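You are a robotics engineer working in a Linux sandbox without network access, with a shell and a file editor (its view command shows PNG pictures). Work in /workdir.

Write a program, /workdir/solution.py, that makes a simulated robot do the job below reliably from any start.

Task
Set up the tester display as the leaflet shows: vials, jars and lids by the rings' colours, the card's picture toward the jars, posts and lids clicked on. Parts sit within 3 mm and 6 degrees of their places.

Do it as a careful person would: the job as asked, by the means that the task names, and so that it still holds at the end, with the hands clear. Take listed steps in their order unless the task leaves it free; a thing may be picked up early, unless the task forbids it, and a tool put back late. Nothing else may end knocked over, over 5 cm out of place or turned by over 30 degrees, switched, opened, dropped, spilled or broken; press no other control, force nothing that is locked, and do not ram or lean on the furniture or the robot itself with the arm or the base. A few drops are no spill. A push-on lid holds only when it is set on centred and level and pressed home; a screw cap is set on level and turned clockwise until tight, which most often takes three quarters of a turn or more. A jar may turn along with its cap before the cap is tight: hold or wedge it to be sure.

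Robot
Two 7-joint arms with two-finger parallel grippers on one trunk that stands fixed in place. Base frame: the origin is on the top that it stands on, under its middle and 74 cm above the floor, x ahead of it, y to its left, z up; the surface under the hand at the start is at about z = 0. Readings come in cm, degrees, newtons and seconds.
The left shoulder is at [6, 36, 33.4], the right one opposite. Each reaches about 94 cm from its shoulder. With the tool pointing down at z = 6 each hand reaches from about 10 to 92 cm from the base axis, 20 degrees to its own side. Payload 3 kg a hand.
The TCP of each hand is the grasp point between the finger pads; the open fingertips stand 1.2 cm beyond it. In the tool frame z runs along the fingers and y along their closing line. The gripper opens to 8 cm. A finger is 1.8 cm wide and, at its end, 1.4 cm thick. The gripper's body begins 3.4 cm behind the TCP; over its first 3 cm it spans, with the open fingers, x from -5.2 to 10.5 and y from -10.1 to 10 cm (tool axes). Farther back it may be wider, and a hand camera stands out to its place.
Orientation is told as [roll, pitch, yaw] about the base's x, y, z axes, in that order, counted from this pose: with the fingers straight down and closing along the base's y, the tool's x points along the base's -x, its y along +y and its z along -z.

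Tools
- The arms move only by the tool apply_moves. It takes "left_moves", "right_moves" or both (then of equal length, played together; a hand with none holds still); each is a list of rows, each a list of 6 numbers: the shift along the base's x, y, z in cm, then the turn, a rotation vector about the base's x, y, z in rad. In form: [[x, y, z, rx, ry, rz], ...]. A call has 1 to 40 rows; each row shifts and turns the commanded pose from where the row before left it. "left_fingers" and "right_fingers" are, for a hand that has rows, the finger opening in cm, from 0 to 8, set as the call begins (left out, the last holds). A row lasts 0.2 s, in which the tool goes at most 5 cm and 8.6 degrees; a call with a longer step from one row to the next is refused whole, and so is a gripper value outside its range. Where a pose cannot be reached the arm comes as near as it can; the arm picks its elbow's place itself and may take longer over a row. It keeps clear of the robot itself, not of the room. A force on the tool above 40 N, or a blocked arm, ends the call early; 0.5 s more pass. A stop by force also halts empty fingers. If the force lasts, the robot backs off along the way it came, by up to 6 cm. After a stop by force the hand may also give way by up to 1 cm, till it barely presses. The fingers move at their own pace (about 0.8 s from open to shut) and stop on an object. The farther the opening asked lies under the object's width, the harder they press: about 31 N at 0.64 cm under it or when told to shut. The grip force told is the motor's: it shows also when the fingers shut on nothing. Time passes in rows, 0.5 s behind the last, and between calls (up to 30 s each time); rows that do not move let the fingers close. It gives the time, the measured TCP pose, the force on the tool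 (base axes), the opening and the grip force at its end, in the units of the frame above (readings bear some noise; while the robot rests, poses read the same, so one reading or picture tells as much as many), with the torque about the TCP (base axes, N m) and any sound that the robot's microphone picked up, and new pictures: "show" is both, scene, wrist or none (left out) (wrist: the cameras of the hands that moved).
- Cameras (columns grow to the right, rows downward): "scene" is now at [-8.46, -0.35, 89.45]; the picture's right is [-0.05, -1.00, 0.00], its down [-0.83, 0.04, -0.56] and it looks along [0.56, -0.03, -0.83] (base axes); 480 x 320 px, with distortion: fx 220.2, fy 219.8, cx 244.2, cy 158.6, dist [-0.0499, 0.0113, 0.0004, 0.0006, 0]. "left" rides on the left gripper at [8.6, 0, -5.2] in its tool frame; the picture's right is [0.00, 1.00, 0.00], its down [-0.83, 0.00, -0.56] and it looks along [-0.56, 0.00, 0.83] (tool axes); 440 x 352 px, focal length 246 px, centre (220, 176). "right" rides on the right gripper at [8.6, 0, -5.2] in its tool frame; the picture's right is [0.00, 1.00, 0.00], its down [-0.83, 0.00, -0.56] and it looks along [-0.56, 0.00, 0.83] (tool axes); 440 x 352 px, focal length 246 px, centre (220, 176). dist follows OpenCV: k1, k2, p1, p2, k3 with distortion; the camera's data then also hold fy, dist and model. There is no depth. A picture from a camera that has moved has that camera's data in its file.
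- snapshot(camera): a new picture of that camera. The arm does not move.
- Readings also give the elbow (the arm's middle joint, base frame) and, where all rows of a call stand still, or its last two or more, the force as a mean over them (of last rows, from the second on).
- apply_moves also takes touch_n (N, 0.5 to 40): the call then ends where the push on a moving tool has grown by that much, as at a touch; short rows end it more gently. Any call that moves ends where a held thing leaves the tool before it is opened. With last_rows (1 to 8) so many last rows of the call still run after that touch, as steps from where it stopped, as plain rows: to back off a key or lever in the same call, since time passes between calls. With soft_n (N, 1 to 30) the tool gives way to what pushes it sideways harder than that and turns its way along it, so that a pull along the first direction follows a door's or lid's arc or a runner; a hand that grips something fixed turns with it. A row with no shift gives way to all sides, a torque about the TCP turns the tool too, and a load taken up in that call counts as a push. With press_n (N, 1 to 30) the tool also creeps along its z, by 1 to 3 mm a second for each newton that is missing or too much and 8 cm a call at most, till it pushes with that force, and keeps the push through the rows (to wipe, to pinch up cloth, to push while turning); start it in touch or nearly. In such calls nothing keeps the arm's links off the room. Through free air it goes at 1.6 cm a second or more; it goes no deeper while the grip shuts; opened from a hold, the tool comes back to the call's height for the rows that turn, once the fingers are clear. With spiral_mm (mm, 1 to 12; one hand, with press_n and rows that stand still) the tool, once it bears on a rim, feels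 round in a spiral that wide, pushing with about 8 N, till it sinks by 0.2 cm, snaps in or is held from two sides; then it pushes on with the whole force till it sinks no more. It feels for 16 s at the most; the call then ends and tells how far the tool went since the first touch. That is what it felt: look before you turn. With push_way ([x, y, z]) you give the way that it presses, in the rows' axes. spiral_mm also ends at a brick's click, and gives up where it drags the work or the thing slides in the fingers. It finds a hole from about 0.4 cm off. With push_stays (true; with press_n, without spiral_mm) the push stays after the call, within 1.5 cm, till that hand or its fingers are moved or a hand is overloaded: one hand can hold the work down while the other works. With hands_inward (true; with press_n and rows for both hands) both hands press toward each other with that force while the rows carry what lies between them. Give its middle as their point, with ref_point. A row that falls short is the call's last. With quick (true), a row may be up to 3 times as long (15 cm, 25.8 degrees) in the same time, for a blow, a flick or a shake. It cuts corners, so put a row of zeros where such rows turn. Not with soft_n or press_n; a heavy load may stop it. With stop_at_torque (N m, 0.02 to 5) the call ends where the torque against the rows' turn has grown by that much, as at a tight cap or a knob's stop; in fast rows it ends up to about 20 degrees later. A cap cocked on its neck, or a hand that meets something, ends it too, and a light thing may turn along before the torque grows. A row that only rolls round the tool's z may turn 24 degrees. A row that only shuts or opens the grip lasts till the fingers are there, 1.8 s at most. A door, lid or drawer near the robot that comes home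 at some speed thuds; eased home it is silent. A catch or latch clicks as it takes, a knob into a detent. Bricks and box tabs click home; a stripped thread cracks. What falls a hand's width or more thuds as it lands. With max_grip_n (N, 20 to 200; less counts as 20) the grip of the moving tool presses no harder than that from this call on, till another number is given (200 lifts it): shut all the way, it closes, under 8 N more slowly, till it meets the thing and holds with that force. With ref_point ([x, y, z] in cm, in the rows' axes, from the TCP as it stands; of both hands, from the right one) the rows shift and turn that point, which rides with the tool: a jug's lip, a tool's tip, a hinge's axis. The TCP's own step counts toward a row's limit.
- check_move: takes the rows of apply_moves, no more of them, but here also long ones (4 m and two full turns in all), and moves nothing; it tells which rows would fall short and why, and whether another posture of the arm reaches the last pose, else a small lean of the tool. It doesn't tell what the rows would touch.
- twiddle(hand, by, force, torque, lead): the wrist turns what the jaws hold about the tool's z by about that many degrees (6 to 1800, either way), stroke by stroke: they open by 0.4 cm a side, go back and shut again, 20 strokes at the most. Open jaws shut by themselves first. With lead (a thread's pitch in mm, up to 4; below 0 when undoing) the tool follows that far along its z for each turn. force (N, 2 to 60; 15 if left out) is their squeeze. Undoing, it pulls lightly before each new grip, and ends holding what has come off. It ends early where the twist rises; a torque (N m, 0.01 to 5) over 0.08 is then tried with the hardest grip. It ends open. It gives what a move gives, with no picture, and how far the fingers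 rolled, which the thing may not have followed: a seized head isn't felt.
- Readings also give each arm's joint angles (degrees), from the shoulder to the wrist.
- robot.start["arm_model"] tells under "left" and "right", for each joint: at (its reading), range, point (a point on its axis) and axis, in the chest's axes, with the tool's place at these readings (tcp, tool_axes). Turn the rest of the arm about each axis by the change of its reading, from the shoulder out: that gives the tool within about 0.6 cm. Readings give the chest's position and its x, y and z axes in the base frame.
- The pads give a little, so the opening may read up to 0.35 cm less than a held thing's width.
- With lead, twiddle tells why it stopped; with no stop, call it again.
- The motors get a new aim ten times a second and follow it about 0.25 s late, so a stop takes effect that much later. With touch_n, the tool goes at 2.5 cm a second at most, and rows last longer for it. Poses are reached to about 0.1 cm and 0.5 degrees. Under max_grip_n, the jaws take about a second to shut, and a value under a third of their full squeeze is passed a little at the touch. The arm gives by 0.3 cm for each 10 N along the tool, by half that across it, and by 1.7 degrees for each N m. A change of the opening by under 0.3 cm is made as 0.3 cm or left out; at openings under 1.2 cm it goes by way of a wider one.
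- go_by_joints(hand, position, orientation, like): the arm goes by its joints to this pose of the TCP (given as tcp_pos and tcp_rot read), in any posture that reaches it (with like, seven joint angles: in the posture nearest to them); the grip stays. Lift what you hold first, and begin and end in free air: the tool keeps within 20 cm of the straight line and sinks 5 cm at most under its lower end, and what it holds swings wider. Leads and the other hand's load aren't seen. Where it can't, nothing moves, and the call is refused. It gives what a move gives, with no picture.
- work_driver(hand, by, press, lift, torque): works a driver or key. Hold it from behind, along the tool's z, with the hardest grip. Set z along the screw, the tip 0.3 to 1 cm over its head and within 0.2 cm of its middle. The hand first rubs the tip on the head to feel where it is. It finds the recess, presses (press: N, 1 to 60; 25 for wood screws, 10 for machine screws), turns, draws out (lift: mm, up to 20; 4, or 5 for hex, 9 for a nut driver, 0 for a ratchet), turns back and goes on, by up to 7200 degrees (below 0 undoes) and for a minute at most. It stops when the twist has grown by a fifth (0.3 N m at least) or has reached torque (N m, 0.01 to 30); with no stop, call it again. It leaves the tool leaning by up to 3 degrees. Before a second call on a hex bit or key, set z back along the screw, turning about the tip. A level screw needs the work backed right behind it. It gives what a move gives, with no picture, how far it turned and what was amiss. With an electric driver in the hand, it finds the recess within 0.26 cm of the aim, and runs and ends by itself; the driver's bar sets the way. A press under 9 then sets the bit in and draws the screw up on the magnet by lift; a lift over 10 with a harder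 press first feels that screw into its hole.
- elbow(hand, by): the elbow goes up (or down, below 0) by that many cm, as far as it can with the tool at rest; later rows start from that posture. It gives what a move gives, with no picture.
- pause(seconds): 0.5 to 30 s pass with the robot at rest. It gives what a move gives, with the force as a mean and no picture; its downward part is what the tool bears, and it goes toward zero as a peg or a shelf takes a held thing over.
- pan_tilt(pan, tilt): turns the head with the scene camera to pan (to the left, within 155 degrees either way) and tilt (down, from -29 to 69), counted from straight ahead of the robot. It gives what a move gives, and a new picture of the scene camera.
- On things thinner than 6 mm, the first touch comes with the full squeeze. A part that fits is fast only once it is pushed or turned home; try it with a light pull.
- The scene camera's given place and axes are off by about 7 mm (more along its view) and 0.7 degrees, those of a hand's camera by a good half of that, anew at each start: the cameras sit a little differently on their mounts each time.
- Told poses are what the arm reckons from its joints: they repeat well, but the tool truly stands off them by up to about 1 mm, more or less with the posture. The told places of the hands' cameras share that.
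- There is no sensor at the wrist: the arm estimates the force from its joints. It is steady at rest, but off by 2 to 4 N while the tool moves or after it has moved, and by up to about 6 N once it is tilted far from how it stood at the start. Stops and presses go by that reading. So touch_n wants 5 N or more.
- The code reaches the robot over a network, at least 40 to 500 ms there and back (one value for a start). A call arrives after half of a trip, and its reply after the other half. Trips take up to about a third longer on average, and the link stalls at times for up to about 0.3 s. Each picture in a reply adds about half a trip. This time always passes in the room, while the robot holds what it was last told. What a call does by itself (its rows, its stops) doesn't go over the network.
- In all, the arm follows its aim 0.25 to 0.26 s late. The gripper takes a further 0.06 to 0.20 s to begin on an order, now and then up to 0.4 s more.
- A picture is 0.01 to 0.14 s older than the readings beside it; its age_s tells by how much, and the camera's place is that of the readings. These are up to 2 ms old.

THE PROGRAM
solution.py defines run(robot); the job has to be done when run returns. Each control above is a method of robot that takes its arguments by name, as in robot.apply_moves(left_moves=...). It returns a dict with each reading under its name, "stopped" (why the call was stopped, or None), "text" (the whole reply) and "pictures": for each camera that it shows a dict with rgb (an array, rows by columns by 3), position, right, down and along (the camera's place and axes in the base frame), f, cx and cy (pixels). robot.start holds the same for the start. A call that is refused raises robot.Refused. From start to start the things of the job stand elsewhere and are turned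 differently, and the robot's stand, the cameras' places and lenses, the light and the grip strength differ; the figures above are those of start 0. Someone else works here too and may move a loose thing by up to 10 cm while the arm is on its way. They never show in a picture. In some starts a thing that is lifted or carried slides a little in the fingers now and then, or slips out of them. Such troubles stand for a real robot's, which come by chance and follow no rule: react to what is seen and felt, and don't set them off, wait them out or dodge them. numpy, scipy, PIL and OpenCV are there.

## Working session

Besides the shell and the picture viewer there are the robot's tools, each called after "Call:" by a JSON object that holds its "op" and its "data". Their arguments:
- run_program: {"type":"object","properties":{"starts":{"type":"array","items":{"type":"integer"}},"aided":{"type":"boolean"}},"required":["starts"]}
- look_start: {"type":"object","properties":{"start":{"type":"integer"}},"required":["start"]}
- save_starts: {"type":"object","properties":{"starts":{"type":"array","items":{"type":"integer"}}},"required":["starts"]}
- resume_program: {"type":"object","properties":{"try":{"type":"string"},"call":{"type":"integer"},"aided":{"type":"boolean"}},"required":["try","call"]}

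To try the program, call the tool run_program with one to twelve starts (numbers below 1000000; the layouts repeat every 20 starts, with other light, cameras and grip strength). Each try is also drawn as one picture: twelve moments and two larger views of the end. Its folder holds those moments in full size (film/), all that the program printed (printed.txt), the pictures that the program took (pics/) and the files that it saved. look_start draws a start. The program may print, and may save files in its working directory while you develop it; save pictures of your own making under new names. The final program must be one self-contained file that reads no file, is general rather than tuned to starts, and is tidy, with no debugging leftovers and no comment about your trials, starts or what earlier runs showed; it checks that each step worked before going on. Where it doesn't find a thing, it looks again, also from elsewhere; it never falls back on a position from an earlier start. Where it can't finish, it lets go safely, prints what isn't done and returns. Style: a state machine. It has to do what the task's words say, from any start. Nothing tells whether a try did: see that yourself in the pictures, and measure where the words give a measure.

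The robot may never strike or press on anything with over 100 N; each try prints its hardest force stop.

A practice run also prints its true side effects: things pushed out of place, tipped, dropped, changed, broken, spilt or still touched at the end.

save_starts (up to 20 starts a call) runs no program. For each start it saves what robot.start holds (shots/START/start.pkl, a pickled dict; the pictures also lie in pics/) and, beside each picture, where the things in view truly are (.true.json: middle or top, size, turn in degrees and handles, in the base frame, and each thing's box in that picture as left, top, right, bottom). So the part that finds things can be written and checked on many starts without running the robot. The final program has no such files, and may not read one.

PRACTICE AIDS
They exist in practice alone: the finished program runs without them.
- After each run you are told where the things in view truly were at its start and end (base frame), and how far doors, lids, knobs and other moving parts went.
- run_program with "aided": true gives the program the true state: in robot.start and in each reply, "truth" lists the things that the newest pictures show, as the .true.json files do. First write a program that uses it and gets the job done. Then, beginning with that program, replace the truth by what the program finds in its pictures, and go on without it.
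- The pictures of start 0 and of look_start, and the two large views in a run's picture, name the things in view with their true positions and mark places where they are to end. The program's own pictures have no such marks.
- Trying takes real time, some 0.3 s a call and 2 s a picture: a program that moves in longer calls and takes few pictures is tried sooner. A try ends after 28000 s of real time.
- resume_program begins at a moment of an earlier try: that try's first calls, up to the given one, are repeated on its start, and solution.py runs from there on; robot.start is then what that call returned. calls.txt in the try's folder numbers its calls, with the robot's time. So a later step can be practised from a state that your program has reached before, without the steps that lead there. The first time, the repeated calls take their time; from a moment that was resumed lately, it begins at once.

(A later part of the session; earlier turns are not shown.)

Call:
{"op": "run_program", "data": {"starts": [149,158,139,145,136,101]}}

```text
start 149: the program ran to its end; ended at 92 s after 47 calls; force stops 0; side effects: none; picture: runs/065_start149/film.png
truly, at the start (base frame, cm): display plinth middle [51.3, 8.3, 1.3], turned 87.0 degrees; display riser middle [44.5, -22.5, 2.6], turned -71.0 degrees; header card middle [36.2, -22.5, 4.8], turned 90.0 degrees; pink serum vial middle [57.0, -19.3, 3.8], turned -134.0 degrees; pink cream jar middle [64.1, 26.1, 1.9], turned -37.0 degrees; teal serum vial middle [59.1, -39.0, 1.1], turned 3.0 degrees; teal cream jar middle [59.0, 37.7, 2.2], turned 90.0 degrees; orange serum vial middle [61.8, -14.9, 3.8], turned -94.0 degrees; orange cream jar middle [53.1, 26.9, 2.2], turned 50.0 degrees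; purple serum vial middle [65.5, -26.2, 3.2], turned 147.0 degrees; purple cream jar middle [52.0, 37.7, 2.2], turned 90.0 degrees; card post middle [41.0, 45.5, 4.6], turned 90.0 degrees; card post middle [52.0, 45.5, 4.6], turned 90.0 degrees; pink jar lid middle [38.0, 37.7, 1.3], turned 90.0 degrees; teal jar lid middle [38.0, 30.5, 1.3], turned 90.0 degrees; orange jar lid middle [45.1, 35.6, 1.3], turned -13.0 degrees
truly, at the end (base frame, cm): display plinth middle [51.3, 8.3, 1.3], turned 87.0 degrees; display riser middle [44.5, -22.5, 2.6], turned -71.0 degrees; header card middle [36.2, -22.5, 4.8], turned 90.0 degrees; pink serum vial middle [57.0, -19.3, 3.8], turned -134.0 degrees; pink cream jar middle [64.1, 26.1, 1.9], turned -37.0 degrees; teal serum vial middle [59.1, -39.0, 1.1], turned 3.0 degrees; teal cream jar middle [59.0, 37.7, 2.2], turned 90.0 degrees; orange serum vial middle [61.8, -14.9, 3.8], turned -94.0 degrees; orange cream jar middle [53.1, 26.9, 2.2], turned 50.0 degrees; purple serum vial middle [65.5, -26.2, 3.2], turned 147.0 degrees; purple cream jar middle [52.0, 37.7, 2.2], turned 90.0 degrees; card post middle [41.0, 45.5, 4.6], turned 90.0 degrees; card post middle [52.0, 45.5, 4.6], turned 90.0 degrees; pink jar lid middle [38.0, 37.7, 1.3], turned 90.0 degrees; teal jar lid middle [38.0, 30.5, 1.3], turned 90.0 degrees; orange jar lid middle [45.1, 35.6, 1.3], turned -13.0 degrees
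stopped early
calls 47 pics 12 sim 92s real 88s

start 158: the program ran to its end; ended at 102 s after 49 calls; force stops 0; side effects: none; picture: runs/065_start158/film.png
truly, at the start (base frame, cm): display plinth middle [47.1, 5.9, 1.3], turned -48.0 degrees; display riser middle [58.6, -18.2, 2.6], turned 111.0 degrees; header card middle [55.7, -32.7, 4.8], turned 135.0 degrees; pink serum vial middle [70.0, -14.6, 3.8], turned 102.0 degrees; pink cream jar middle [34.8, 23.2, 2.2], turned 122.0 degrees; teal serum vial middle [83.1, -19.6, 3.2], turned 59.0 degrees; teal cream jar middle [33.8, 34.6, 1.6], turned -66.0 degrees; orange serum vial middle [64.8, -10.3, 3.8], turned 155.0 degrees; orange cream jar middle [29.3, 15.9, 2.2], turned 135.0 degrees; purple serum vial middle [81.0, -14.7, 3.2], turned 34.0 degrees; purple cream jar middle [22.4, 20.7, 2.2], turned 40.0 degrees; card post middle [11.0, 18.7, 4.6], turned 135.0 degrees; card post middle [18.7, 26.5, 4.6], turned 135.0 degrees; pink jar lid middle [14.4, 11.1, 1.3], turned 135.0 degrees; teal jar lid middle [19.4, 6.0, 1.3], turned 135.0 degrees; orange jar lid middle [19.3, 16.1, 1.3], turned 135.0 degrees
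truly, at the end (base frame, cm): display plinth middle [47.1, 5.9, 1.3], turned -48.0 degrees; display riser middle [58.6, -18.2, 2.6], turned 111.0 degrees; header card middle [55.7, -32.7, 4.8], turned 135.0 degrees; pink serum vial middle [70.0, -14.6, 3.8], turned 102.0 degrees; pink cream jar middle [34.8, 23.2, 2.2], turned 122.0 degrees; teal serum vial middle [83.1, -19.6, 3.2], turned 59.0 degrees; teal cream jar middle [33.8, 34.6, 1.6], turned -66.0 degrees; orange serum vial middle [64.8, -10.3, 3.8], turned 155.0 degrees; orange cream jar middle [29.3, 15.9, 2.2], turned 135.0 degrees; purple serum vial middle [81.0, -14.7, 3.2], turned 34.0 degrees; purple cream jar middle [22.4, 20.7, 2.2], turned 40.0 degrees; card post middle [11.0, 18.7, 4.6], turned 135.0 degrees; card post middle [18.7, 26.5, 4.6], turned 135.0 degrees; pink jar lid middle [14.4, 11.1, 1.3], turned 135.0 degrees; teal jar lid middle [19.4, 6.0, 1.3], turned 135.0 degrees; orange jar lid middle [19.3, 16.1, 1.3], turned 135.0 degrees
stopped early
calls 49 pics 12 sim 102s real 94s

start 139: the program ran to its end; ended at 104 s after 47 calls; force stops 0; side effects: none; picture: runs/065_start139/film.png
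truly, at the start (base frame, cm): display plinth middle [53.3, -7.2, 1.3], turned 154.0 degrees; display riser middle [47.1, -33.7, 2.6], turned 104.0 degrees; header card middle [36.2, -37.5, 4.8], turned 90.0 degrees; pink serum vial middle [61.1, -34.6, 3.8], turned -166.0 degrees; pink cream jar middle [68.8, 17.3, 1.6], turned 66.0 degrees; teal serum vial middle [66.8, -50.2, 1.1], turned -95.0 degrees; teal cream jar middle [61.1, 22.9, 2.2], turned -18.0 degrees; orange serum vial middle [62.4, -30.1, 3.8], turned -5.0 degrees; orange cream jar middle [52.0, 15.5, 2.2], turned 90.0 degrees; purple serum vial middle [60.1, -42.0, 3.8], turned 133.0 degrees; purple cream jar middle [52.0, 22.7, 2.2], turned 90.0 degrees; card post middle [41.0, 30.5, 4.6], turned 90.0 degrees; card post middle [52.0, 30.5, 4.6], turned 90.0 degrees; pink jar lid middle [38.0, 22.7, 1.3], turned 90.0 degrees; teal jar lid middle [38.0, 15.5, 1.3], turned 90.0 degrees; orange jar lid middle [45.0, 22.7, 1.3], turned 90.0 degrees
truly, at the end (base frame, cm): display plinth middle [53.3, -7.2, 1.3], turned 154.0 degrees; display riser middle [47.1, -33.7, 2.6], turned 104.0 degrees; header card middle [36.2, -37.5, 4.8], turned 90.0 degrees; pink serum vial middle [61.1, -34.6, 3.8], turned -166.0 degrees; pink cream jar middle [68.8, 17.3, 1.6], turned 66.0 degrees; teal serum vial middle [66.8, -50.2, 1.1], turned -95.0 degrees; teal cream jar middle [61.1, 22.9, 2.2], turned -18.0 degrees; orange serum vial middle [62.4, -30.1, 3.8], turned -5.0 degrees; orange cream jar middle [52.0, 15.5, 2.2], turned 90.0 degrees; purple serum vial middle [60.1, -42.0, 3.8], turned 133.0 degrees; purple cream jar middle [52.0, 22.7, 2.2], turned 90.0 degrees; card post middle [41.0, 30.5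, 4.6], turned 90.0 degrees; card post middle [52.0, 30.5, 4.6], turned 90.0 degrees; pink jar lid middle [38.0, 22.7, 1.3], turned 90.0 degrees; teal jar lid middle [38.0, 15.5, 1.3], turned 90.0 degrees; orange jar lid middle [45.0, 22.7, 1.3], turned 90.0 degrees
stopped early
calls 47 pics 12 sim 103s real 95s

start 145: the program ran to its end; ended at 93 s after 47 calls; force stops 0; side effects: none; picture: runs/065_start145/film.png
truly, at the start (base frame, cm): display plinth middle [49.4, 10.5, 1.3], turned 176.0 degrees; display riser middle [65.5, -15.6, 2.4], turned -100.0 degrees; header card middle [36.2, -22.5, 4.8], turned 90.0 degrees; pink serum vial middle [53.6, -21.1, 3.8], turned 64.0 degrees; pink cream jar middle [67.1, 35.5, 1.6], turned 4.0 degrees; teal serum vial middle [52.7, -30.4, 3.8], turned 130.0 degrees; teal cream jar middle [60.8, 38.6, 2.2], turned 43.0 degrees; orange serum vial middle [54.1, -14.2, 3.8], turned 113.0 degrees; orange cream jar middle [52.0, 30.5, 2.2], turned 90.0 degrees; purple serum vial middle [58.0, -25.3, 3.8], turned 90.0 degrees; purple cream jar middle [52.0, 37.7, 2.2], turned 90.0 degrees; card post middle [41.0, 45.5, 4.6], turned 90.0 degrees; card post middle [52.0, 45.5, 4.6], turned 90.0 degrees; pink jar lid middle [38.0, 37.7, 1.3], turned 90.0 degrees; teal jar lid middle [38.0, 30.5, 1.3], turned 90.0 degrees; orange jar lid middle [45.0, 37.7, 1.3], turned 90.0 degrees
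truly, at the end (base frame, cm): display plinth middle [49.4, 10.5, 1.3], turned 176.0 degrees; display riser middle [65.5, -15.6, 2.4], turned -100.0 degrees; header card middle [36.2, -22.5, 4.8], turned 90.0 degrees; pink serum vial middle [53.6, -21.1, 3.8], turned 64.0 degrees; pink cream jar middle [67.1, 35.5, 1.6], turned 4.0 degrees; teal serum vial middle [52.7, -30.4, 3.8], turned 130.0 degrees; teal cream jar middle [60.8, 38.6, 2.2], turned 43.0 degrees; orange serum vial middle [54.1, -14.2, 3.8], turned 113.0 degrees; orange cream jar middle [52.0, 30.5, 2.2], turned 90.0 degrees; purple serum vial middle [58.0, -25.3, 3.8], turned 90.0 degrees; purple cream jar middle [52.0, 37.7, 2.2], turned 90.0 degrees; card post middle [41.0, 45.5, 4.6], turned 90.0 degrees; card post middle [52.0, 45.5, 4.6], turned 90.0 degrees; pink jar lid middle [38.0, 37.7, 1.3], turned 90.0 degrees; teal jar lid middle [38.0, 30.5, 1.3], turned 90.0 degrees; orange jar lid middle [45.0, 37.7, 1.3], turned 90.0 degrees
stopped early
calls 47 pics 12 sim 92s real 91s

start 136: the program ran to its end; ended at 88 s after 47 calls; force stops 0; side effects: none; picture: runs/065_start136/film.png
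truly, at the start (base frame, cm): display plinth middle [51.3, -2.7, 1.3], turned 171.0 degrees; display riser middle [66.5, -33.7, 2.3], turned 97.0 degrees; header card middle [36.2, -32.5, 4.8], turned 90.0 degrees; pink serum vial middle [56.3, -31.5, 3.8], turned 82.0 degrees; pink cream jar middle [67.5, 23.9, 1.6], turned 57.0 degrees; teal serum vial middle [48.5, -36.9, 3.8], turned 176.0 degrees; teal cream jar middle [59.0, 25.9, 2.2], turned 91.0 degrees; orange serum vial middle [55.0, -27.1, 3.8], turned 113.0 degrees; orange cream jar middle [52.1, 18.6, 2.2], turned 91.0 degrees; purple serum vial middle [58.0, -35.3, 3.8], turned 90.0 degrees; purple cream jar middle [52.0, 25.8, 2.2], turned 91.0 degrees; card post middle [40.9, 33.4, 4.6], turned 91.0 degrees; card post middle [51.9, 33.6, 4.6], turned 91.0 degrees; pink jar lid middle [38.0, 25.6, 1.3], turned 91.0 degrees; teal jar lid middle [38.1, 18.4, 1.3], turned 91.0 degrees; orange jar lid middle [45.0, 25.7, 1.3], turned 91.0 degrees
truly, at the end (base frame, cm): display plinth middle [51.3, -2.7, 1.3], turned 171.0 degrees; display riser middle [66.5, -33.7, 2.3], turned 97.0 degrees; header card middle [36.2, -32.5, 4.8], turned 90.0 degrees; pink serum vial middle [56.3, -31.5, 3.8], turned 82.0 degrees; pink cream jar middle [67.5, 23.9, 1.6], turned 57.0 degrees; teal serum vial middle [48.5, -36.9, 3.8], turned 176.0 degrees; teal cream jar middle [59.0, 25.9, 2.2], turned 91.0 degrees; orange serum vial middle [55.0, -27.1, 3.8], turned 113.0 degrees; orange cream jar middle [52.1, 18.6, 2.2], turned 91.0 degrees; purple serum vial middle [58.0, -35.3, 3.8], turned 90.0 degrees; purple cream jar middle [52.0, 25.8, 2.2], turned 91.0 degrees; card post middle [40.9, 33.4, 4.6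], turned 91.0 degrees; card post middle [51.9, 33.6, 4.6], turned 91.0 degrees; pink jar lid middle [38.0, 25.6, 1.3], turned 91.0 degrees; teal jar lid middle [38.1, 18.4, 1.3], turned 91.0 degrees; orange jar lid middle [45.0, 25.7, 1.3], turned 91.0 degrees
stopped early
calls 47 pics 12 sim 88s real 80s

start 101: the program ran to its end; ended at 91 s after 47 calls; force stops 0; side effects: none; picture: runs/065_start101/film.png
truly, at the start (base frame, cm): display plinth middle [53.6, -4.3, 1.3], turned 157.0 degrees; display riser middle [47.6, -29.9, 2.6], turned 122.0 degrees; header card middle [36.2, -32.5, 4.8], turned 90.0 degrees; pink serum vial middle [58.0, -29.7, 3.8], turned 90.0 degrees; pink cream jar middle [59.0, 20.5, 2.2], turned 90.0 degrees; teal serum vial middle [66.0, -40.9, 3.2], turned -92.0 degrees; teal cream jar middle [67.0, 18.6, 1.6], turned 165.0 degrees; orange serum vial middle [66.5, -23.7, 3.2], turned 60.0 degrees; orange cream jar middle [52.0, 20.5, 2.2], turned 90.0 degrees; purple serum vial middle [67.0, -35.9, 3.2], turned 108.0 degrees; purple cream jar middle [52.0, 27.7, 2.2], turned 90.0 degrees; card post middle [41.0, 35.5, 4.6], turned 90.0 degrees; card post middle [52.0, 35.5, 4.6], turned 90.0 degrees; pink jar lid middle [38.0, 27.7, 1.3], turned 90.0 degrees; teal jar lid middle [38.0, 20.5, 1.3], turned 90.0 degrees; orange jar lid middle [44.0, 25.9, 1.3], turned -104.0 degrees
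truly, at the end (base frame, cm): display plinth middle [53.6, -4.3, 1.3], turned 157.0 degrees; display riser middle [47.6, -29.9, 2.6], turned 122.0 degrees; header card middle [36.2, -32.5, 4.8], turned 90.0 degrees; pink serum vial middle [58.0, -29.7, 3.8], turned 90.0 degrees; pink cream jar middle [59.0, 20.5, 2.2], turned 90.0 degrees; teal serum vial middle [66.0, -40.9, 3.2], turned -92.0 degrees; teal cream jar middle [67.0, 18.6, 1.6], turned 165.0 degrees; orange serum vial middle [66.5, -23.7, 3.2], turned 60.0 degrees; orange cream jar middle [52.0, 20.5, 2.2], turned 90.0 degrees; purple serum vial middle [67.0, -35.9, 3.2], turned 108.0 degrees; purple cream jar middle [52.0, 27.7, 2.2], turned 90.0 degrees; card post middle [41.0, 35.5, 4.6], turned 90.0 degrees; card post middle [52.0, 35.5, 4.6], turned 90.0 degrees; pink jar lid middle [38.0, 27.7, 1.3], turned 90.0 degrees; teal jar lid middle [38.0, 20.5, 1.3], turned 90.0 degrees; orange jar lid middle [44.0, 25.9, 1.3], turned -104.0 degrees
stopped early
calls 47 pics 12 sim 91s real 88s
```

```bash
cd /workdir; ls runs | tail -5; grep -H leaflet runs/065_*/log.txt; cat dev/build.sh; wc -l dev/*.py
```

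```text
065_start136
065_start139
065_start145
065_start149
065_start158
runs/065_start101/log.txt:[ 37    72s r  71] == measure_leaflet None 
runs/065_start101/log.txt:[ 41    85s r  82]   leaflet 10 (30.00,-1.53,2.80) y94.1 t0.6 -> (32.18,-0.28,1.09) y105.4 t6.0 0.24243709538031802 1.0 0.24243709538031802
runs/065_start101/log.txt:[ 44    88s r  85]   leaflet 11 (30.00,-1.53,2.80) y94.1 t0.6 -> (34.26,-4.88,1.32) y75.8 t5.4 0.233907815861898 0.8402366863905325 0.2222585607326812
runs/065_start101/log.txt:[ 47    91s r  88]   leaflet 12 (30.00,-1.53,2.80) y94.1 t0.6 -> (31.60,-12.94,-0.29) y-35.8 t0.3 0.199614052901074 0.5819935691318328 0.14671525913924063
runs/065_start136/log.txt:[ 37    70s r  64] == measure_leaflet None 
runs/065_start136/log.txt:[ 41    82s r  74]   leaflet 10 (26.63,-1.29,1.22) y88.2 t0.6 -> (30.35,-2.54,-0.64) y81.5 t3.5 0.40067275741379926 1.0 0.40067275741379926
runs/065_start136/log.txt:[ 44    84s r  77]   leaflet 11 (26.63,-1.29,1.22) y88.2 t0.6 -> (33.25,-2.87,1.78) y74.9 t6.5 0.3949641958377913 0.8040293040293041 0.3633767052060754
runs/065_start136/log.txt:[ 47    88s r  80]   leaflet 12 (26.63,-1.29,1.22) y88.2 t0.6 -> (29.22,-1.90,-1.52) y83.1 t2.6 0.4976138856905641 0.9963503649635036 0.4976138856905641
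runs/065_start139/log.txt:[ 37    82s r  77] == measure_leaflet None 
runs/065_start139/log.txt:[ 41    96s r  88]   leaflet 10 (29.23,-9.42,0.84) y92.1 t0.6 -> (30.30,-5.59,-0.08) y104.4 t6.1 0.29625215519963793 0.9965034965034965 0.29625215519963793
runs/065_start139/log.txt:[ 44    99s r  92]   leaflet 11 (29.23,-9.42,0.84) y92.1 t0.6 -> (33.32,-12.16,0.47) y74.2 t5.9 0.135695189807051 0.8187022900763359 0.1265020996579092
runs/065_start139/log.txt:[ 47   103s r  95]   leaflet 12 (29.23,-9.42,0.84) y92.1 t0.6 -> (21.38,-11.43,0.53) y-42.4 t0.3 0.12927577936162596 0.6203703703703703 0.09915133077581496
runs/065_start145/log.txt:[ 36    71s r  70] == measure_leaflet None 
runs/065_start145/log.txt:[ 41    86s r  84]   leaflet 10 (27.84,1.43,2.55) y92.6 t0.3 -> (30.10,0.32,-1.23) y86.7 t3.3 0.3300486259406767 1.0 0.3300486259406767
runs/065_start145/log.txt:[ 44    89s r  87]   leaflet 11 (27.84,1.43,2.55) y92.6 t0.3 -> (31.10,0.54,-0.17) y85.6 t2.9 0.36139962559110644 0.8974358974358975 0.3606274041689032
runs/065_start145/log.txt:[ 47    92s r  91]   leaflet 12 (27.84,1.43,2.55) y92.6 t0.3 -> (32.46,2.71,1.25) y102.3 t5.5 0.4821829040377686 0.8633720930232558 0.4674651119087088
runs/065_start149/log.txt:[ 37    72s r  71] == measure_leaflet None 
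runs/065_start149/log.txt:[ 41    86s r  82]   leaflet 10 (29.92,-0.48,2.00) y94.0 t0.2 -> (31.21,-6.05,-1.50) y71.8 t8.8 0.26286118184036467 1.0 0.26286118184036467
runs/065_start149/log.txt:[ 44    88s r  85]   leaflet 11 (29.92,-0.48,2.00) y94.0 t0.2 -> (35.18,-3.61,1.53) y73.8 t6.3 0.2808486570447189 0.7970204841713222 0.25674727477505266
runs/065_start149/log.txt:[ 47    92s r  88]   leaflet 12 (29.92,-0.48,2.00) y94.0 t0.2 -> (34.47,2.20,1.78) y108.6 t5.9 0.2917972179954706 0.8230912476722533 0.2730957513548546
runs/065_start158/log.txt:[ 37    74s r  71] == measure_leaflet None 
runs/065_start158/log.txt:[ 42    88s r  82]   leaflet 10 (37.56,-21.88,1.50) y138.8 t0.5 -> (36.63,-20.33,0.41) y151.9 t6.5 0.29148296213628994 1.0 0.29148296213628994
runs/065_start158/log.txt:[ 45    91s r  86]   leaflet 11 (37.56,-21.88,1.50) y138.8 t0.5 -> (43.27,-21.81,0.60) y116.7 t6.5 0.20259072947022783 0.8215686274509804 0.1893495053218469
runs/065_start158/log.txt:[ 49   102s r  94]   leaflet 12 (37.56,-21.88,1.50) y138.8 t0.5 -> (36.31,-15.80,1.96) y164.0 t7.2 0.28424526667581285 0.7799442896935933 0.2558075438491473
#!/bin/bash
# usage: build.sh [final] [extra python line]
cd /workdir
if [ "$1" = final ]; then cat dev/p[0-9]_*.py > solution.py; else cat dev/p[0-9]_*.py dev/tail.py > solution.py; echo "$1" >> solution.py; fi
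python3 -m pyflakes solution.py 2>/dev/null | head; python3 -c "import ast;ast.parse(open('solution.py').read())"; wc -l solution.py
     9 dev/col.py
    15 dev/d1.py
    18 dev/d10.py
    16 dev/d11.py
    13 dev/d12.py
    12 dev/d13.py
     6 dev/d14.py
     8 dev/d15.py
     9 dev/d2.py
    10 dev/d3.py
    19 dev/d4.py
     7 dev/d5.py
    17 dev/d6.py
     5 dev/d7.py
    12 dev/d8.py
     8 dev/d9.py
    24 dev/e.py
    20 dev/e1.py
    10 dev/e10.py
    13 dev/e11.py
     8 dev/e12.py
    33 dev/e13.py
    34 dev/e2.py
    28 dev/e3.py
    44 dev/e4.py
    31 dev/e5.py
    35 dev/e6.py
    12 dev/e7.py
     8 dev/e8.py
    21 dev/e9.py
     7 dev/ed.py
    36 dev/inner.py
    17 dev/ins.py
    91 dev/lib.py
    48 dev/meas0.py
    74 dev/meas1.py
    26 dev/meas2.py
    21 dev/mkset.py
    19 dev/mont.py
    14 dev/moved.py
   253 dev/p1_geom.py
   107 dev/p2_parts.py
   422 dev/p3_vision.py
   214 dev/p4_arm.py
   369 dev/p5_world.py
   285 dev/p6_plan.py
   588 dev/p7_job.py
    14 dev/s126.py
    16 dev/s143.py
    17 dev/s143b.py
    16 dev/s143c.py
    17 dev/s143d.py
    15 dev/s_align.py
    25 dev/s_cand.py
    13 dev/s_card.py
    22 dev/s_card2.py
    63 dev/s_drop.py
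    22 dev/s_free.py
    11 dev/s_held.py
    11 dev/s_leaf.py
    21 dev/s_line.py
    23 dev/set2.py
    41 dev/sim_plan.py
     9 dev/t.py
    16 dev/t1.py
    25 dev/t104.py
    10 dev/t2.py
    14 dev/t3.py
    36 dev/t4.py
    32 dev/t5.py
    14 dev/t6.py
    11 dev/t_box.py
    30 dev/t_card.py
     8 dev/t_feat.py
    18 dev/t_fit.py
    26 dev/t_lying.py
    29 dev/t_parts.py
    23 dev/t_post.py
    35 dev/t_post2.py
    22 dev/t_post3.py
    24 dev/t_post4.py
    22 dev/t_post5.py
    28 dev/t_riser.py
    21 dev/t_riser2.py
    20 dev/t_scene.py
   169 dev/tail.py
    33 dev/tcard2.py
    28 dev/tcol.py
    33 dev/tune.py
    49 dev/xlib.py
  4228 total
```

```bash
cd /workdir; cat dev/p7_job.py
```

```text
# -------------------------------------------------------------------------------------- job

MOST_TRIES = 10                     # troubles with one part before it is given up
HOVERS = (2.5, 0.9)                 # a held part is measured this far above its seat's rim


class Job:
    """The state machine: each state is a method that returns the next one."""

    def __init__(self, robot):
        self.robot = robot
        self.arms = [Arm(robot, name) for name in ("left", "right")]
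        self.arms[1].other, self.arms[0].other = self.arms
        self.arm = self.world = self.part = self.plan = None
        self.goal = None            # the tool's pose with the part in its seat
        self.stopover = None        # where the part is set down first, if it cannot go straight to its seat
        self.origin = None          # the poses of the tool and the part when that was taken
        self.setbacks = self.fumbles = 0        # troubles in all, and since the part was taken
        self.ready = self.inspected = False

    def run(self):
        state = self.survey_table
        while state:
            try:
                state = state()
            except (Trouble, self.robot.Refused) as trouble:
                print(f"{state.__name__} ({self.part or 'table'}): {trouble}")
                self.setbacks += 1
                state = self.recover if self.setbacks < 60 else self.finish if state != self.finish else None

    # Helpers

    def use(self, arm):
        for other in self.arms:
            if other is not arm:
                other.park()
        self.arm = arm

    def scene_view(self):
        self.use(None)
        picture = self.robot.snapshot(camera="scene")["pictures"]["scene"]
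        rgb = np.asarray(picture["rgb"])
        return View(picture, white_balance(rgb[len(rgb) // 3:, rgb.shape[1] // 4:-rgb.shape[1] // 4]))

    def go_to_look(self, point, distance, lean, headings, arms=None):
        """Brings a hand's camera to where it sees a point; tells whether any can get there."""
        choice = plan_look(self.world, arms or self.arms, point, distance, lean, headings)
        if choice:
            self.use(choice[0])
            self.arm.fly(choice[1])
            self.arm.glide(choice[1], fingers=8)
        return bool(choice)

    def go_to_look_down(self, point, wanted):
        """As `go_to_look`, from high up and with a heading near the wanted one."""
        return self.go_to_look(point, 38, -18, [(abs(wrap(heading - wanted)) / 180, heading) for heading in range(-180, 180, 30)])

    def holds_part(self):
        return self.arm.gap > 0.5 * self.plan.grip.width

    def take_hold(self, pose):
        """Notes that the fingers have shut on the part at a pose. They centre it and square it up between them."""
        arm, planned = self.arm, inverse(self.plan.grip.pose)
        off, swing = twist_between(planned, inverse(arm.pose) @ pose), 0.4 if tilt_of(pose) < 0.1 else 1.5
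        arm.held, arm.hold = self.part, nudged(planned, off * [1, 0, 1, 0, 1, 0])
        self.part.believe(arm.pose @ arm.hold, covariance_of((0.1, 0.05, 0.15, 0.3, swing, 0.3), arm.pose[:3, :3]))

    def check_hold(self):
        if not self.holds_part():
            raise Trouble("it has slipped out of the fingers")

    def end_of(self, part):
        return part.seat_pose() if self.stopover is None else self.stopover

    def plan_for(self, part, arms):
        grips = GRIPS[part.kind] if self.stopover is None else all_grips(part)
        return plan_transfer(self.world, arms, part, part.resting_pose(), self.end_of(part), grips=grips)

    def track_part(self, view):
        """Brings the part's pose up to date, and those of the loose parts around it."""
        part, world = self.part, self.world
        world.update(view, but=part)
        if not part.score or not world.follow(view, part, careful=True) or world.is_twin(part, part.pose):
            part.score = 0.0
            raise Trouble("it is not where it was")

    def locate_base(self, view, base):
        """Measures the plinth afresh in a view, then what stands between it and a seat; tells whether any shows."""
        world = self.world
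        if base is world.plinth:
            match = world.match(view, base)
            if match.in_view > 0.15 and match.quality < LIKELY:
                match = world.find(view, base, base.middle, 12.0)
            below = False
        else:
            below = self.locate_base(view, base.base)
            match = world.match(view, base, SEATED if below else STANDING)
        seen = match.in_view > 0.15 and match.quality > LIKELY and np.trace(match.covariance[:2, :2]) < 0.4 ** 2
        if seen:
            world.carry_along(base, match.pose)
        return seen or below

    def locate_held(self, view):
        """Measures how the part sits in the fingers, in which it may have slid or swung."""
        arm, part = self.arm, self.part
        if part.kind == "card":
            return
        shape, others = SHADED_POST if part.kind == "post" else part.shape, self.world.bodies(part)
        doubt = covariance_of((0.3, 0.1, 0.4, 0.6, 4, 0.6), arm.pose[:3, :3])
        match = fit(view, shape, part.pose, doubt, others)
        if match.quality < 0.75:
            starts = [shifted(arm.pose @ pose_of((x, 0, 0), turn("y", swing)) @ inverse(self.plan.grip.pose), -drop * UP)
                      for x in (0, -0.4, 0.4) for drop in (0, 0.4, 0.9, 1.5, 2.1, 2.7) for swing in (0, -10, 10)]
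            matches = [fit(view, shape, pose, doubt, others, (8, 5, 3, 2, 1.5)) for pose in starts]
            moved = max(matches, key=lambda match: match.score)
            match = moved if moved.quality > max(0.68, match.quality + 0.2) else match
        if match.quality > SURE:
            match.pose = shape.nearest_alike(match.pose, part.pose)
            part.observe(match)
            arm.hold = inverse(arm.pose) @ part.pose

    def has_gone_in(self):
        sink = SINKS[self.part.kind]
        return self.part.pose[2, 3] - self.part.seat_pose()[2, 3] < max(0.6 * sink, sink - 0.45)

    def cross_over(self, goal):
        """Takes the hand and its load up and over to above a pose; by its joints, if the straight way is out of reach."""
        arm = self.arm
        height = plan_route(arm, goal, self.world.bodies(arm.held))
        if any(arm.solve(raised(pose, height)) is None for pose in arm.line(arm.aim, goal, 8.0, 20.0)[1:-1]):
            arm.fly(goal)
        for pose in (raised(arm.aim, max(height, arm.aim[2, 3])), raised(goal, height)):
            if arm.miss(pose) > 0.3:
                arm.glide(pose, step=3.0)
                self.check_hold()

    def let_go(self):
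        """Opens the fingers and draws them off the part."""
        arm, part = self.arm, self.arm.held
        arm.open_to(plan_opening(arm, self.plan.grip.width, self.world.bodies(part)))
        arm.held = None
        arm.rise(apply(part.pose, part.shape.skin)[:, 2].max() + 7.0, step=2.0)

    def set_down(self, tool, rest):
        """Sets the held part down on the table or a board, where it comes to the pose `rest`."""
        self.part.tries += 1
        above = shifted(tool, (MOST_SLIDE + 1) * UP)
        self.cross_over(above)
        self.arm.lower(above)
        if not self.arm.touch_down(shifted(tool, -1.0 * UP)):
            raise Trouble("there is nothing under it to stand on")
        self.let_go()
        self.part.believe(rest, LOOSE)
        return self.choose_part

    def look_at_seat(self, view, part):
        """Measures a part that should be in its seat; None if the view does not show it there."""
        match = self.world.match(view, part, covariance_of((0.3, 0.3, 0.2, 2, 2, 3)))
        if part.kind == "card" and shows_picture(view, match.pose) is False:
            match = fit(view, part.shape, match.pose @ upright(0, 0, 0, 180), SEATED, self.world.bodies(part))
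        return match if match.quality > LIKELY and match.in_view > 0.35 else None

    # Getting ready

    def survey_table(self):
        """Finds the plinth and what is in the way, with the head's camera."""
        plinth, leaflet = plinth_shape(COLOURS).core, leaflet_shape()
        for pan, tilt in ((None, None), (0, 56), (20, 52), (-20, 52), (0, 66)):
            if pan is not None:
                self.robot.pan_tilt(pan=pan, tilt=tilt)
            scene = self.scene_view()
            found, stand = best_match(scene, plinth, (45, 0), 45), best_match(scene, leaflet, (25, 0), 45)
            if min(found.score, stand.score) > 0.72:
                break
        if found.score < SURE:
            raise Trouble("the plinth is not in sight")
        fixtures = [(SHOULDER, upright(*arm.shoulder[:2], 0)) for arm in self.arms] + [(NECK, np.eye(4))]
        self.world = World(fixtures + clutter_in(scene, found.pose[:2, 3]))
        self.world.plinth.pose, self.world.plinth.score = found.pose, found.score
        self.world.leaflet.pose = stand.pose if stand.score > SURE else None
        return self.calibrate_cameras

    def calibrate_cameras(self):
        """Each hand looks at the plinth from several sides: that gives its camera's true place and the rings' colours."""
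        world, plinth = self.world, self.world.plinth
        for arm in self.arms:
            pictures = []
            for heading, distance, lean in ((0, 34, -12), (110, 26, 0), (-125, 28, -25), (-40, 20, 8)):
                headings = [(abs(off) / 40, heading + off + 30 * self.setbacks) for off in range(-60, 61, 20)]
                if self.go_to_look(plinth.middle, distance, lean, headings, [arm]):
                    pictures.append((arm.picture(), arm.pose))
            if len(pictures) < 3:
                continue
            arm.gains = white_balance(np.hstack([picture["rgb"] for picture, _ in pictures]))
            views = [arm.view(picture) for picture, _ in pictures]
            for view, (_, pose) in zip(views, pictures):
                view.blockers = [(fingers_shape(8), pose)]
            matches = [best_match(view, plinth.shape.core, plinth.middle, 12.0) for view in views]
            seen = [(view, plinth.shape.core.nearest_alike(match.pose, plinth.pose))
                    for view, match in zip(views, matches) if match.score > SURE]
            if len(seen) < 2:
                raise Trouble(f"the {arm.name} camera does not see the plinth")
            poses = [pose for _, pose in seen]
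            if not world.parts:
                flip, colours = read_rings(seen)
                poses = [pose @ upright(0, 0, 0, flip) for pose in poses]
                plinth.shape = plinth_shape(colours)
                world.list_parts(colours)
            arm.mount, plinth.pose = calibrate(views, plinth.shape, poses)
        if not world.parts:
            raise Trouble("no hand gets a look at the plinth")
        self.ready = True
        return self.find_parts if world.leaflet.pose is None else self.measure_leaflet

    def measure_leaflet(self):
        """The hands pass close by the leaflet, which the head's camera places only roughly."""
        leaflet = self.world.leaflet
        for side in (0, 30, -30):
            headings = [(abs(off) / 30, yaw_of(leaflet.pose) + 90 + side + off) for off in range(-45, 46, 15)]
            if self.go_to_look(leaflet.middle, 42, 10, headings):
                view = self.arm.view()
                match = best_match(view, leaflet.shape, leaflet.pose[:3, 3], 5.0)
                _log('  leaflet', view.n, _ps(leaflet.pose), '->', _ps(match.pose), match.quality, match.in_view, match.score)
        return self.find_parts

    def find_parts(self):
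        """Looks for the missing parts: where they were last seen, then all over the work area."""
        world = self.world

        def spots():
            yield from [part.middle * [1, 1, 0] for part in world.parts if not part.score and part.pose is not None]
            yield from world.places_to_search(self.scene_view())

        for count, spot in enumerate(spots()):
            if self.go_to_look_down(spot, 50 * (count + self.setbacks)):
                view = self.arm.view()
                world.update(view)
                world.scan(view, spot, 27.0)
            if all(part.score > (CERTAIN if count < 4 and self.part in (None, part) else SURE)
                   for part in world.parts if not part.placed and part.tries < MOST_TRIES):
                break
        for part in world.parts:
            part.tries += 0 if part.score else MOST_TRIES // 2
        world.footing += [part.middle[:2] for part in world.parts if part.score > CERTAIN]
        return self.choose_part

    # One part

    def choose_part(self):
        """The next part in the leaflet's order; of equals one that has fallen, else the easiest."""
        self.stopover, due = None, [part for part in self.world.parts if not part.placed]
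        if not due:
            return self.inspect_display
        due = [part for part in due if part.kind == due[0].kind and part.tries < MOST_TRIES]
        if not due:
            return self.finish
        for part in due:
            self.part = part
            if not part.score:
                return self.find_parts
            if part.is_seated(part.pose) and (part.clicked or part.kind not in CLICKS):
                return self.verify
        plans = [(self.plan_for(part, self.arms), part) for part in due]
        costs = [plan.cost - 100 * (part.dropped or tilt_of(part.pose) > 45) if plan else 100 + part.tries
                 for plan, part in plans]
        self.part = due[int(np.argmin(costs))]
        fallen_post = self.part.kind == "post" and tilt_of(self.part.pose) > 45
        return self.size_up if self.part.kind in ("riser", "card") or fallen_post else self.approach

    def size_up(self):
        """Looks at a long part from its side, which shows both its ends, the card's picture and the post's slot."""
        part, world = self.part, self.world
        length = part.pose[:3, 2 if tilt_of(part.pose) > 45 else 0]
        bearing = np.degrees(np.arctan2(length[1], length[0]))
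        headings = [(abs(off) / 30 + 0.3 * (side == (90 if part.tries % 2 else -90)), bearing + side + off)
                    for side in (90, -90) for off in range(-45, 46, 15)]
        if not self.go_to_look(part.middle, 27, {"riser": -15, "card": 0, "post": 8}[part.kind], headings):
            part.score = 0.0
            raise Trouble("no hand gets a look at it")
        view = self.arm.view()
        world.update(view, but=part)
        if not world.discover(view, part, part.middle, 12.0):
            part.score = 0.0
            raise Trouble("it is not where it was")
        if part.kind == "card":
            facing = shows_picture(view, part.pose)
            if facing is None:
                raise Trouble("its faces are not in view")
            part.pose = part.pose @ upright(0, 0, 0, 0 if facing else 180)
        return self.approach

    def find_stopover(self):
        """Looks for a bare spot for a part that cannot go straight to its seat, or for a loose one in its way."""
        part, world = self.part, self.world
        middle = (part.middle + 10 * unit(world.plinth.middle - part.middle)) * [1, 1, 0]
        if not self.go_to_look_down(middle, 70 * self.setbacks):
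            raise Trouble("no hand gets a look at it")
        view = self.arm.view()
        self.track_part(view)
        if self.plan_for(part, self.arms):
            return self.approach
        beside = [other for other in world.parts if other.score and other.colour and not other.placed and other is not part
                  and np.linalg.norm(other.middle - part.middle) < part.shape.radius + 4.5]
        for thing in [part, *sorted(beside, key=lambda other: np.linalg.norm(other.middle - part.middle))]:
            spots = bare_spots(view, world.footing, middle, 24.0, np.hypot(*np.sort(thing.shape.half)[1:]))
            spots = [spot for spot in spots if thing is part or np.linalg.norm(spot - part.middle) > 12]
            self.stopover = plan_detour(world, self.arms, thing, spots)
            if self.stopover is not None:
                self.part = thing
                return self.approach
        raise Trouble("no grip is free and in reach")

    def approach(self):
        """Comes down over the part in two stages, looking at each, and follows it if it is being moved."""
        part, world = self.part, self.world
        for stage, above in enumerate((10.0, 2.2, 2.2, 2.2, 2.2)):
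            plan = self.plan_for(part, [self.arm] if stage else self.arms)
            if plan is None:
                if self.stopover is None and part.kind != "card" and part.tries < MOST_TRIES:
                    part.tries += stage > 0
                    return self.find_stopover
                raise Trouble("no grip is free and in reach")
            self.use(plan.arm)
            self.plan, arm, expected = plan, plan.arm, part.pose
            pose = raised(plan.pick, apply(part.pose, part.shape.skin)[:, 2].max() + above)
            if not stage:
                backed = shifted(pose, -8 * pose[:3, 2] * [1, 1, 0])        # a camera that leans far looks over the part
                leans_far = (pose @ CAMERA_IN_TOOL)[2, 2] > -0.55
                if leans_far and np.isfinite(stance_cost(arm, backed, hand_shapes(8), world.bodies())):
                    pose = backed
                arm.fly(pose)
                arm.glide(pose, fingers=8)
            else:
                level = raised(pose, arm.pose[2, 3])
                if arm.miss(level) > 2.0:
                    height = plan_route(arm, level, world.bodies())
                    arm.rise(height)
                    arm.glide(raised(pose, height))
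                arm.glide(pose, step=1.5, fingers=plan.opening)
            self.track_part(arm.view())
            shift = part.shape.separation(expected, part.pose)
            if shift > 2.5 and part.kind in ("riser", "card"):
                raise Trouble("it has been moved")
            if stage and shift < 0.4:
                return self.grasp
        raise Trouble("it does not stay in place")

    def grasp(self):
        """Goes down round the part, shuts the fingers, lifts it a little and checks that it is held."""
        arm, part, grip = self.arm, self.part, self.plan.grip
        rest = part.shape.nearest_alike(part.resting_pose(), self.plan.pick @ inverse(grip.pose))
        pick = rest @ grip.pose
        if arm.miss(raised(pick, arm.pose[2, 3])) > 0.25:
            arm.glide(raised(pick, arm.aim[2, 3]))
        if arm.touch_down(pick, newtons=9, step=0.5) and arm.pose[2, 3] > pick[2, 3] + 0.6:
            raise Trouble("the fingers met something on the way down")
        if not arm.shut_on(grip.width):
            raise Trouble(f"the fingers stand at {arm.gap:.2f} cm and have no hold on it")
        if part.kind == "card" and not part.dropped:
            self.world.fixtures.append((holder_shape(), rest))
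        self.take_hold(rest)
        self.origin, self.fumbles, part.clicked = (arm.pose, part.pose), 0, False
        arm.glide(shifted(arm.aim, 3.0 * UP), step=1.0)
        self.check_hold()
        return self.carry

    def hand_over(self):
        """Holds out an overturned jar or lid, and has the other hand take it by its top."""
        giver, taker, part, taking = self.arm, self.arm.other, self.part, TAKINGS[self.part.kind]
        tools = plan_hand_over(giver, giver.hold, taking)[1]
        place = plan_place(self.world, taker, part, self.end_of(part), inverse(taking.pose), taking.width)[1]
        if tools is None or place is None:
            return self.put_back
        grip = inverse(tools[0] @ giver.hold) @ tools[1]
        giver.fly(tools[0])
        self.check_hold()
        self.locate_held(giver.view())
        taker.fly(backed_off(part.pose @ grip, 12))
        taker.glide(backed_off(part.pose @ grip, 4), fingers=taking.width + 2 * WIDE_PLAY)
        taken = not taker.touch_down(part.pose @ grip, newtons=9, step=0.5) and taker.shut_on(taking.width)
        if taken:
            giver.held, self.arm, self.plan.grip = None, taker, taking
            self.take_hold(part.shape.nearest_alike(part.pose, taker.pose @ inverse(taking.pose)))
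            self.origin = place, place @ taker.hold
        self.arm.other.open_to(8)
        self.arm.other.glide(backed_off(self.arm.other.pose, 12), step=2.0)
        self.arm.other.park()
        self.check_hold()
        if not taken:
            raise Trouble("the other hand does not get hold of it")
        taker.fly(place)
        self.check_hold()
        return self.carry

    def carry(self):
        """Takes the part to above its seat, or sets it down at its stopover."""
        arm, part, end = self.arm, self.part, self.end_of(self.part)
        if needs_hand_over(part, end, arm.hold):
            return self.hand_over
        place = plan_place(self.world, arm, part, end, arm.hold, self.plan.grip.width)[1]
        if place is None:
            return self.put_back
        if self.stopover is not None:
            return self.set_down(place, end)
        self.cross_over(shifted(place, (SINKS[part.kind] + HOVERS[0]) * UP))
        return self.align

    def align(self):
        """Comes down over the seat in stages; at each, one picture measures both the held part and its seat."""
        arm, part, located, tried = self.arm, self.part, False, []
        for _ in range(7):
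            view = arm.view()
            self.locate_held(view)
            located |= self.locate_base(view, part.base)
            if not located:
                tried.append(arm.pose)
                peek = plan_peek(self.world, arm, view, tried)
                if peek is None:
                    break
                self.cross_over(peek)
                arm.lower(peek)
                continue
            self.goal = part.seat_pose() @ inverse(arm.hold)
            high, low = (shifted(self.goal, (SINKS[part.kind] + above) * UP) for above in HOVERS)
            if arm.miss(low) < 0.5:
                return self.insert
            hover = high if arm.pose[2, 3] > high[2, 3] + 4.0 else low
            if arm.miss(raised(hover, arm.pose[2, 3])) > 1.0:
                if np.isinf(stance_cost(arm, self.goal, hand_shapes(arm.gap), self.world.bodies(part))):
                    return self.carry
                self.cross_over(hover)
            arm.lower(hover)
            self.check_hold()
        raise Trouble("it cannot be brought over its seat" if located else "the display is not seen where it stood")

    def insert(self):
        """Lowers the part until it touches, feels for the seat if it is on the rim, and checks the depth."""
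        arm, is_card = self.arm, self.part.kind == "card"
        arm.heard_click = False
        for aside in (0, 0.2, -0.2, 0.4, -0.4) if is_card else (0,):        # a spiral would wedge the card
            goal = shifted(self.goal, aside * self.goal[:3, 1])
            near = shifted(goal, (SINKS[self.part.kind] + 0.45) * UP)
            arm.glide(near)
            lag = 0.7 * (near - arm.pose)[:3, 3] * [1, 1, 0]        # the joints stop a little short of their aim
            arm.glide(shifted(near, lag - 0.15 * UP))
            arm.touch_down(shifted(goal, lag - 0.3 * UP))
            self.check_hold()
            if self.has_gone_in():
                break
        if not self.has_gone_in() and not is_card:
            arm.press(10, 0.2, spiral_mm=3)
            arm.press(2, 0.6)
            self.check_hold()
        if not self.has_gone_in():
            raise Trouble("it stands on the rim of its seat")
        return self.press if self.part.kind in CLICKS else self.release

    def press(self):
        """Presses a post or lid home, harder each time, until it clicks."""
        arm = self.arm
        for newtons in (11, 17, 22, 27, 30):
            if not arm.heard_click:
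                arm.press(newtons, 1.2)
        arm.press(2, 0.8)
        self.part.clicked = arm.heard_click
        if not self.part.clicked:
            raise Trouble("it does not click")
        return self.release

    def release(self):
        self.let_go()
        return self.verify

    def verify(self):
        """Checks in a picture that the part sits where it should, if need be from the display's front."""
        part, front = self.part, yaw_of(self.world.plinth.pose) + 90
        part.placed, part.pose, seen = True, part.seat_pose(), None
        at_hand = part.kind != "card" and self.arm and np.linalg.norm(self.arm.pose[:3, 3] - part.middle) < 15
        for side in (None, 0, 40, -40)[not at_hand:]:
            if side is not None:
                headings = [(abs(off) / 30, front + side + off) for off in range(-45, 46, 15)]
                if not self.go_to_look(part.middle, 25, -10, headings):
                    continue
            view = self.arm.view()
            match = self.locate_base(view, part.base) and self.look_at_seat(view, part)
            along = match and part.off_centre(match.pose)
            if along and part.is_seated(match.pose @ upright(-along, 0, 0)):
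                part.placed, part.pose = False, part.seat_pose() @ upright(along, 0, 0)
                return self.centre_card
            if match and part.is_seated(match.pose):
                part.pose, part.dropped = part.base.pose @ part.seat, False
                print(f"{part}: set")
                return self.choose_part
            seen = match or seen
        part.placed, part.dropped, part.score = False, True, 0.0
        if seen:
            part.observe(seen)
        raise Trouble("it does not sit in its place")

    def centre_card(self):
        """Nothing stops the card sideways: takes it by its top edge and slides it along the slots to the middle."""
        arm, part = self.arm, self.part
        plan = self.plan_for(part, [arm])
        if plan is None:
            raise Trouble("no grip is free and in reach")
        above = shifted(plan.pick, 4 * UP)
        arm.fly(above)
        arm.glide(above, fingers=plan.opening)
        arm.lower(plan.pick)
        if not arm.shut_on(plan.grip.width):
            raise Trouble("the fingers have no hold on it")
        goal = (arm.pose + plan.place - plan.pick)[:3, 3]
        for _ in range(2):
            arm.glide(shifted(arm.aim, goal - arm.pose[:3, 3]))
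        arm.open_to(plan.opening)
        arm.rise(above[2, 3], step=2.0)
        part.pose, part.tries = part.seat_pose(), part.tries + 1
        return self.choose_part

    # When something goes wrong, and the end

    def recover(self):
        """Clears the hand and begins the step anew, unless the part is still held."""
        if not self.ready:
            return self.survey_table if self.setbacks < 4 else self.finish
        arm, part = self.arm, self.part
        if part:
            part.tries += 1
            part.shunned += (arm.pose,) if arm else ()
        if arm and arm.held:
            arm.play(STILL)
            if self.holds_part():
                self.fumbles += 1
                return self.draw_back
            arm.held, part.dropped, part.score, part.shunned = None, True, 0.0, ()
        if arm and not arm.parked:
            arm.open_to(arm.gap + CLOSE_PLAY)
            arm.rise(FLYING_HEIGHT, step=2.0)
        return self.choose_part

    def draw_back(self):
        """Lifts the held part clear and looks again; after a second trouble it is set down, to be taken anew."""
        arm = self.arm
        if self.fumbles > 5:
            arm.touch_down(raised(arm.pose, 0.0))
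            self.let_go()
            return self.choose_part
        arm.rise(PARTS_HEIGHT, step=1.0)
        view = arm.view()
        self.locate_held(view)
        self.locate_base(view, self.part.base)
        return self.carry if self.fumbles < 2 and self.stopover is None else self.put_back

    def put_back(self):
        """Sets the held part down where it was taken from."""
        return self.set_down(*self.origin)

    def inspect_display(self):
        """Looks the display over from the front; a part on top that no view bears out is verified anew."""
        world, self.part = self.world, None
        if self.inspected:
            return self.finish
        self.inspected, bases = True, [part.base for part in world.parts if part.placed]
        doubtful = [part for part in world.parts if part.placed and part not in bases and part.kind != "post"]
        for side in (20, -20):
            headings = [(abs(off) / 30, yaw_of(world.plinth.pose) + 90 + side + off) for off in range(-45, 46, 15)]
            if doubtful and self.go_to_look(apply(world.plinth.pose, (0, 0, 6)), 30, 0, headings):
                view = self.arm.view()
                if self.locate_base(view, world.plinth):
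                    matches = [self.look_at_seat(view, part) for part in doubtful]
                    doubtful = [part for part, match in zip(doubtful, matches)
                                if not (match and part.is_seated(match.pose)) or part.off_centre(match.pose)]
        for part in doubtful:
            part.placed = False
        return self.choose_part

    def finish(self):
        if self.arm and self.arm.held:
            self.put_back()
        self.use(None)
        undone = [str(part) for part in self.world.parts if not part.placed] if self.ready else ["everything"]
        print(f"Not done: {', '.join(undone)}" if undone else "The display is set up.")


def run(robot):
    Job(robot).run()
```

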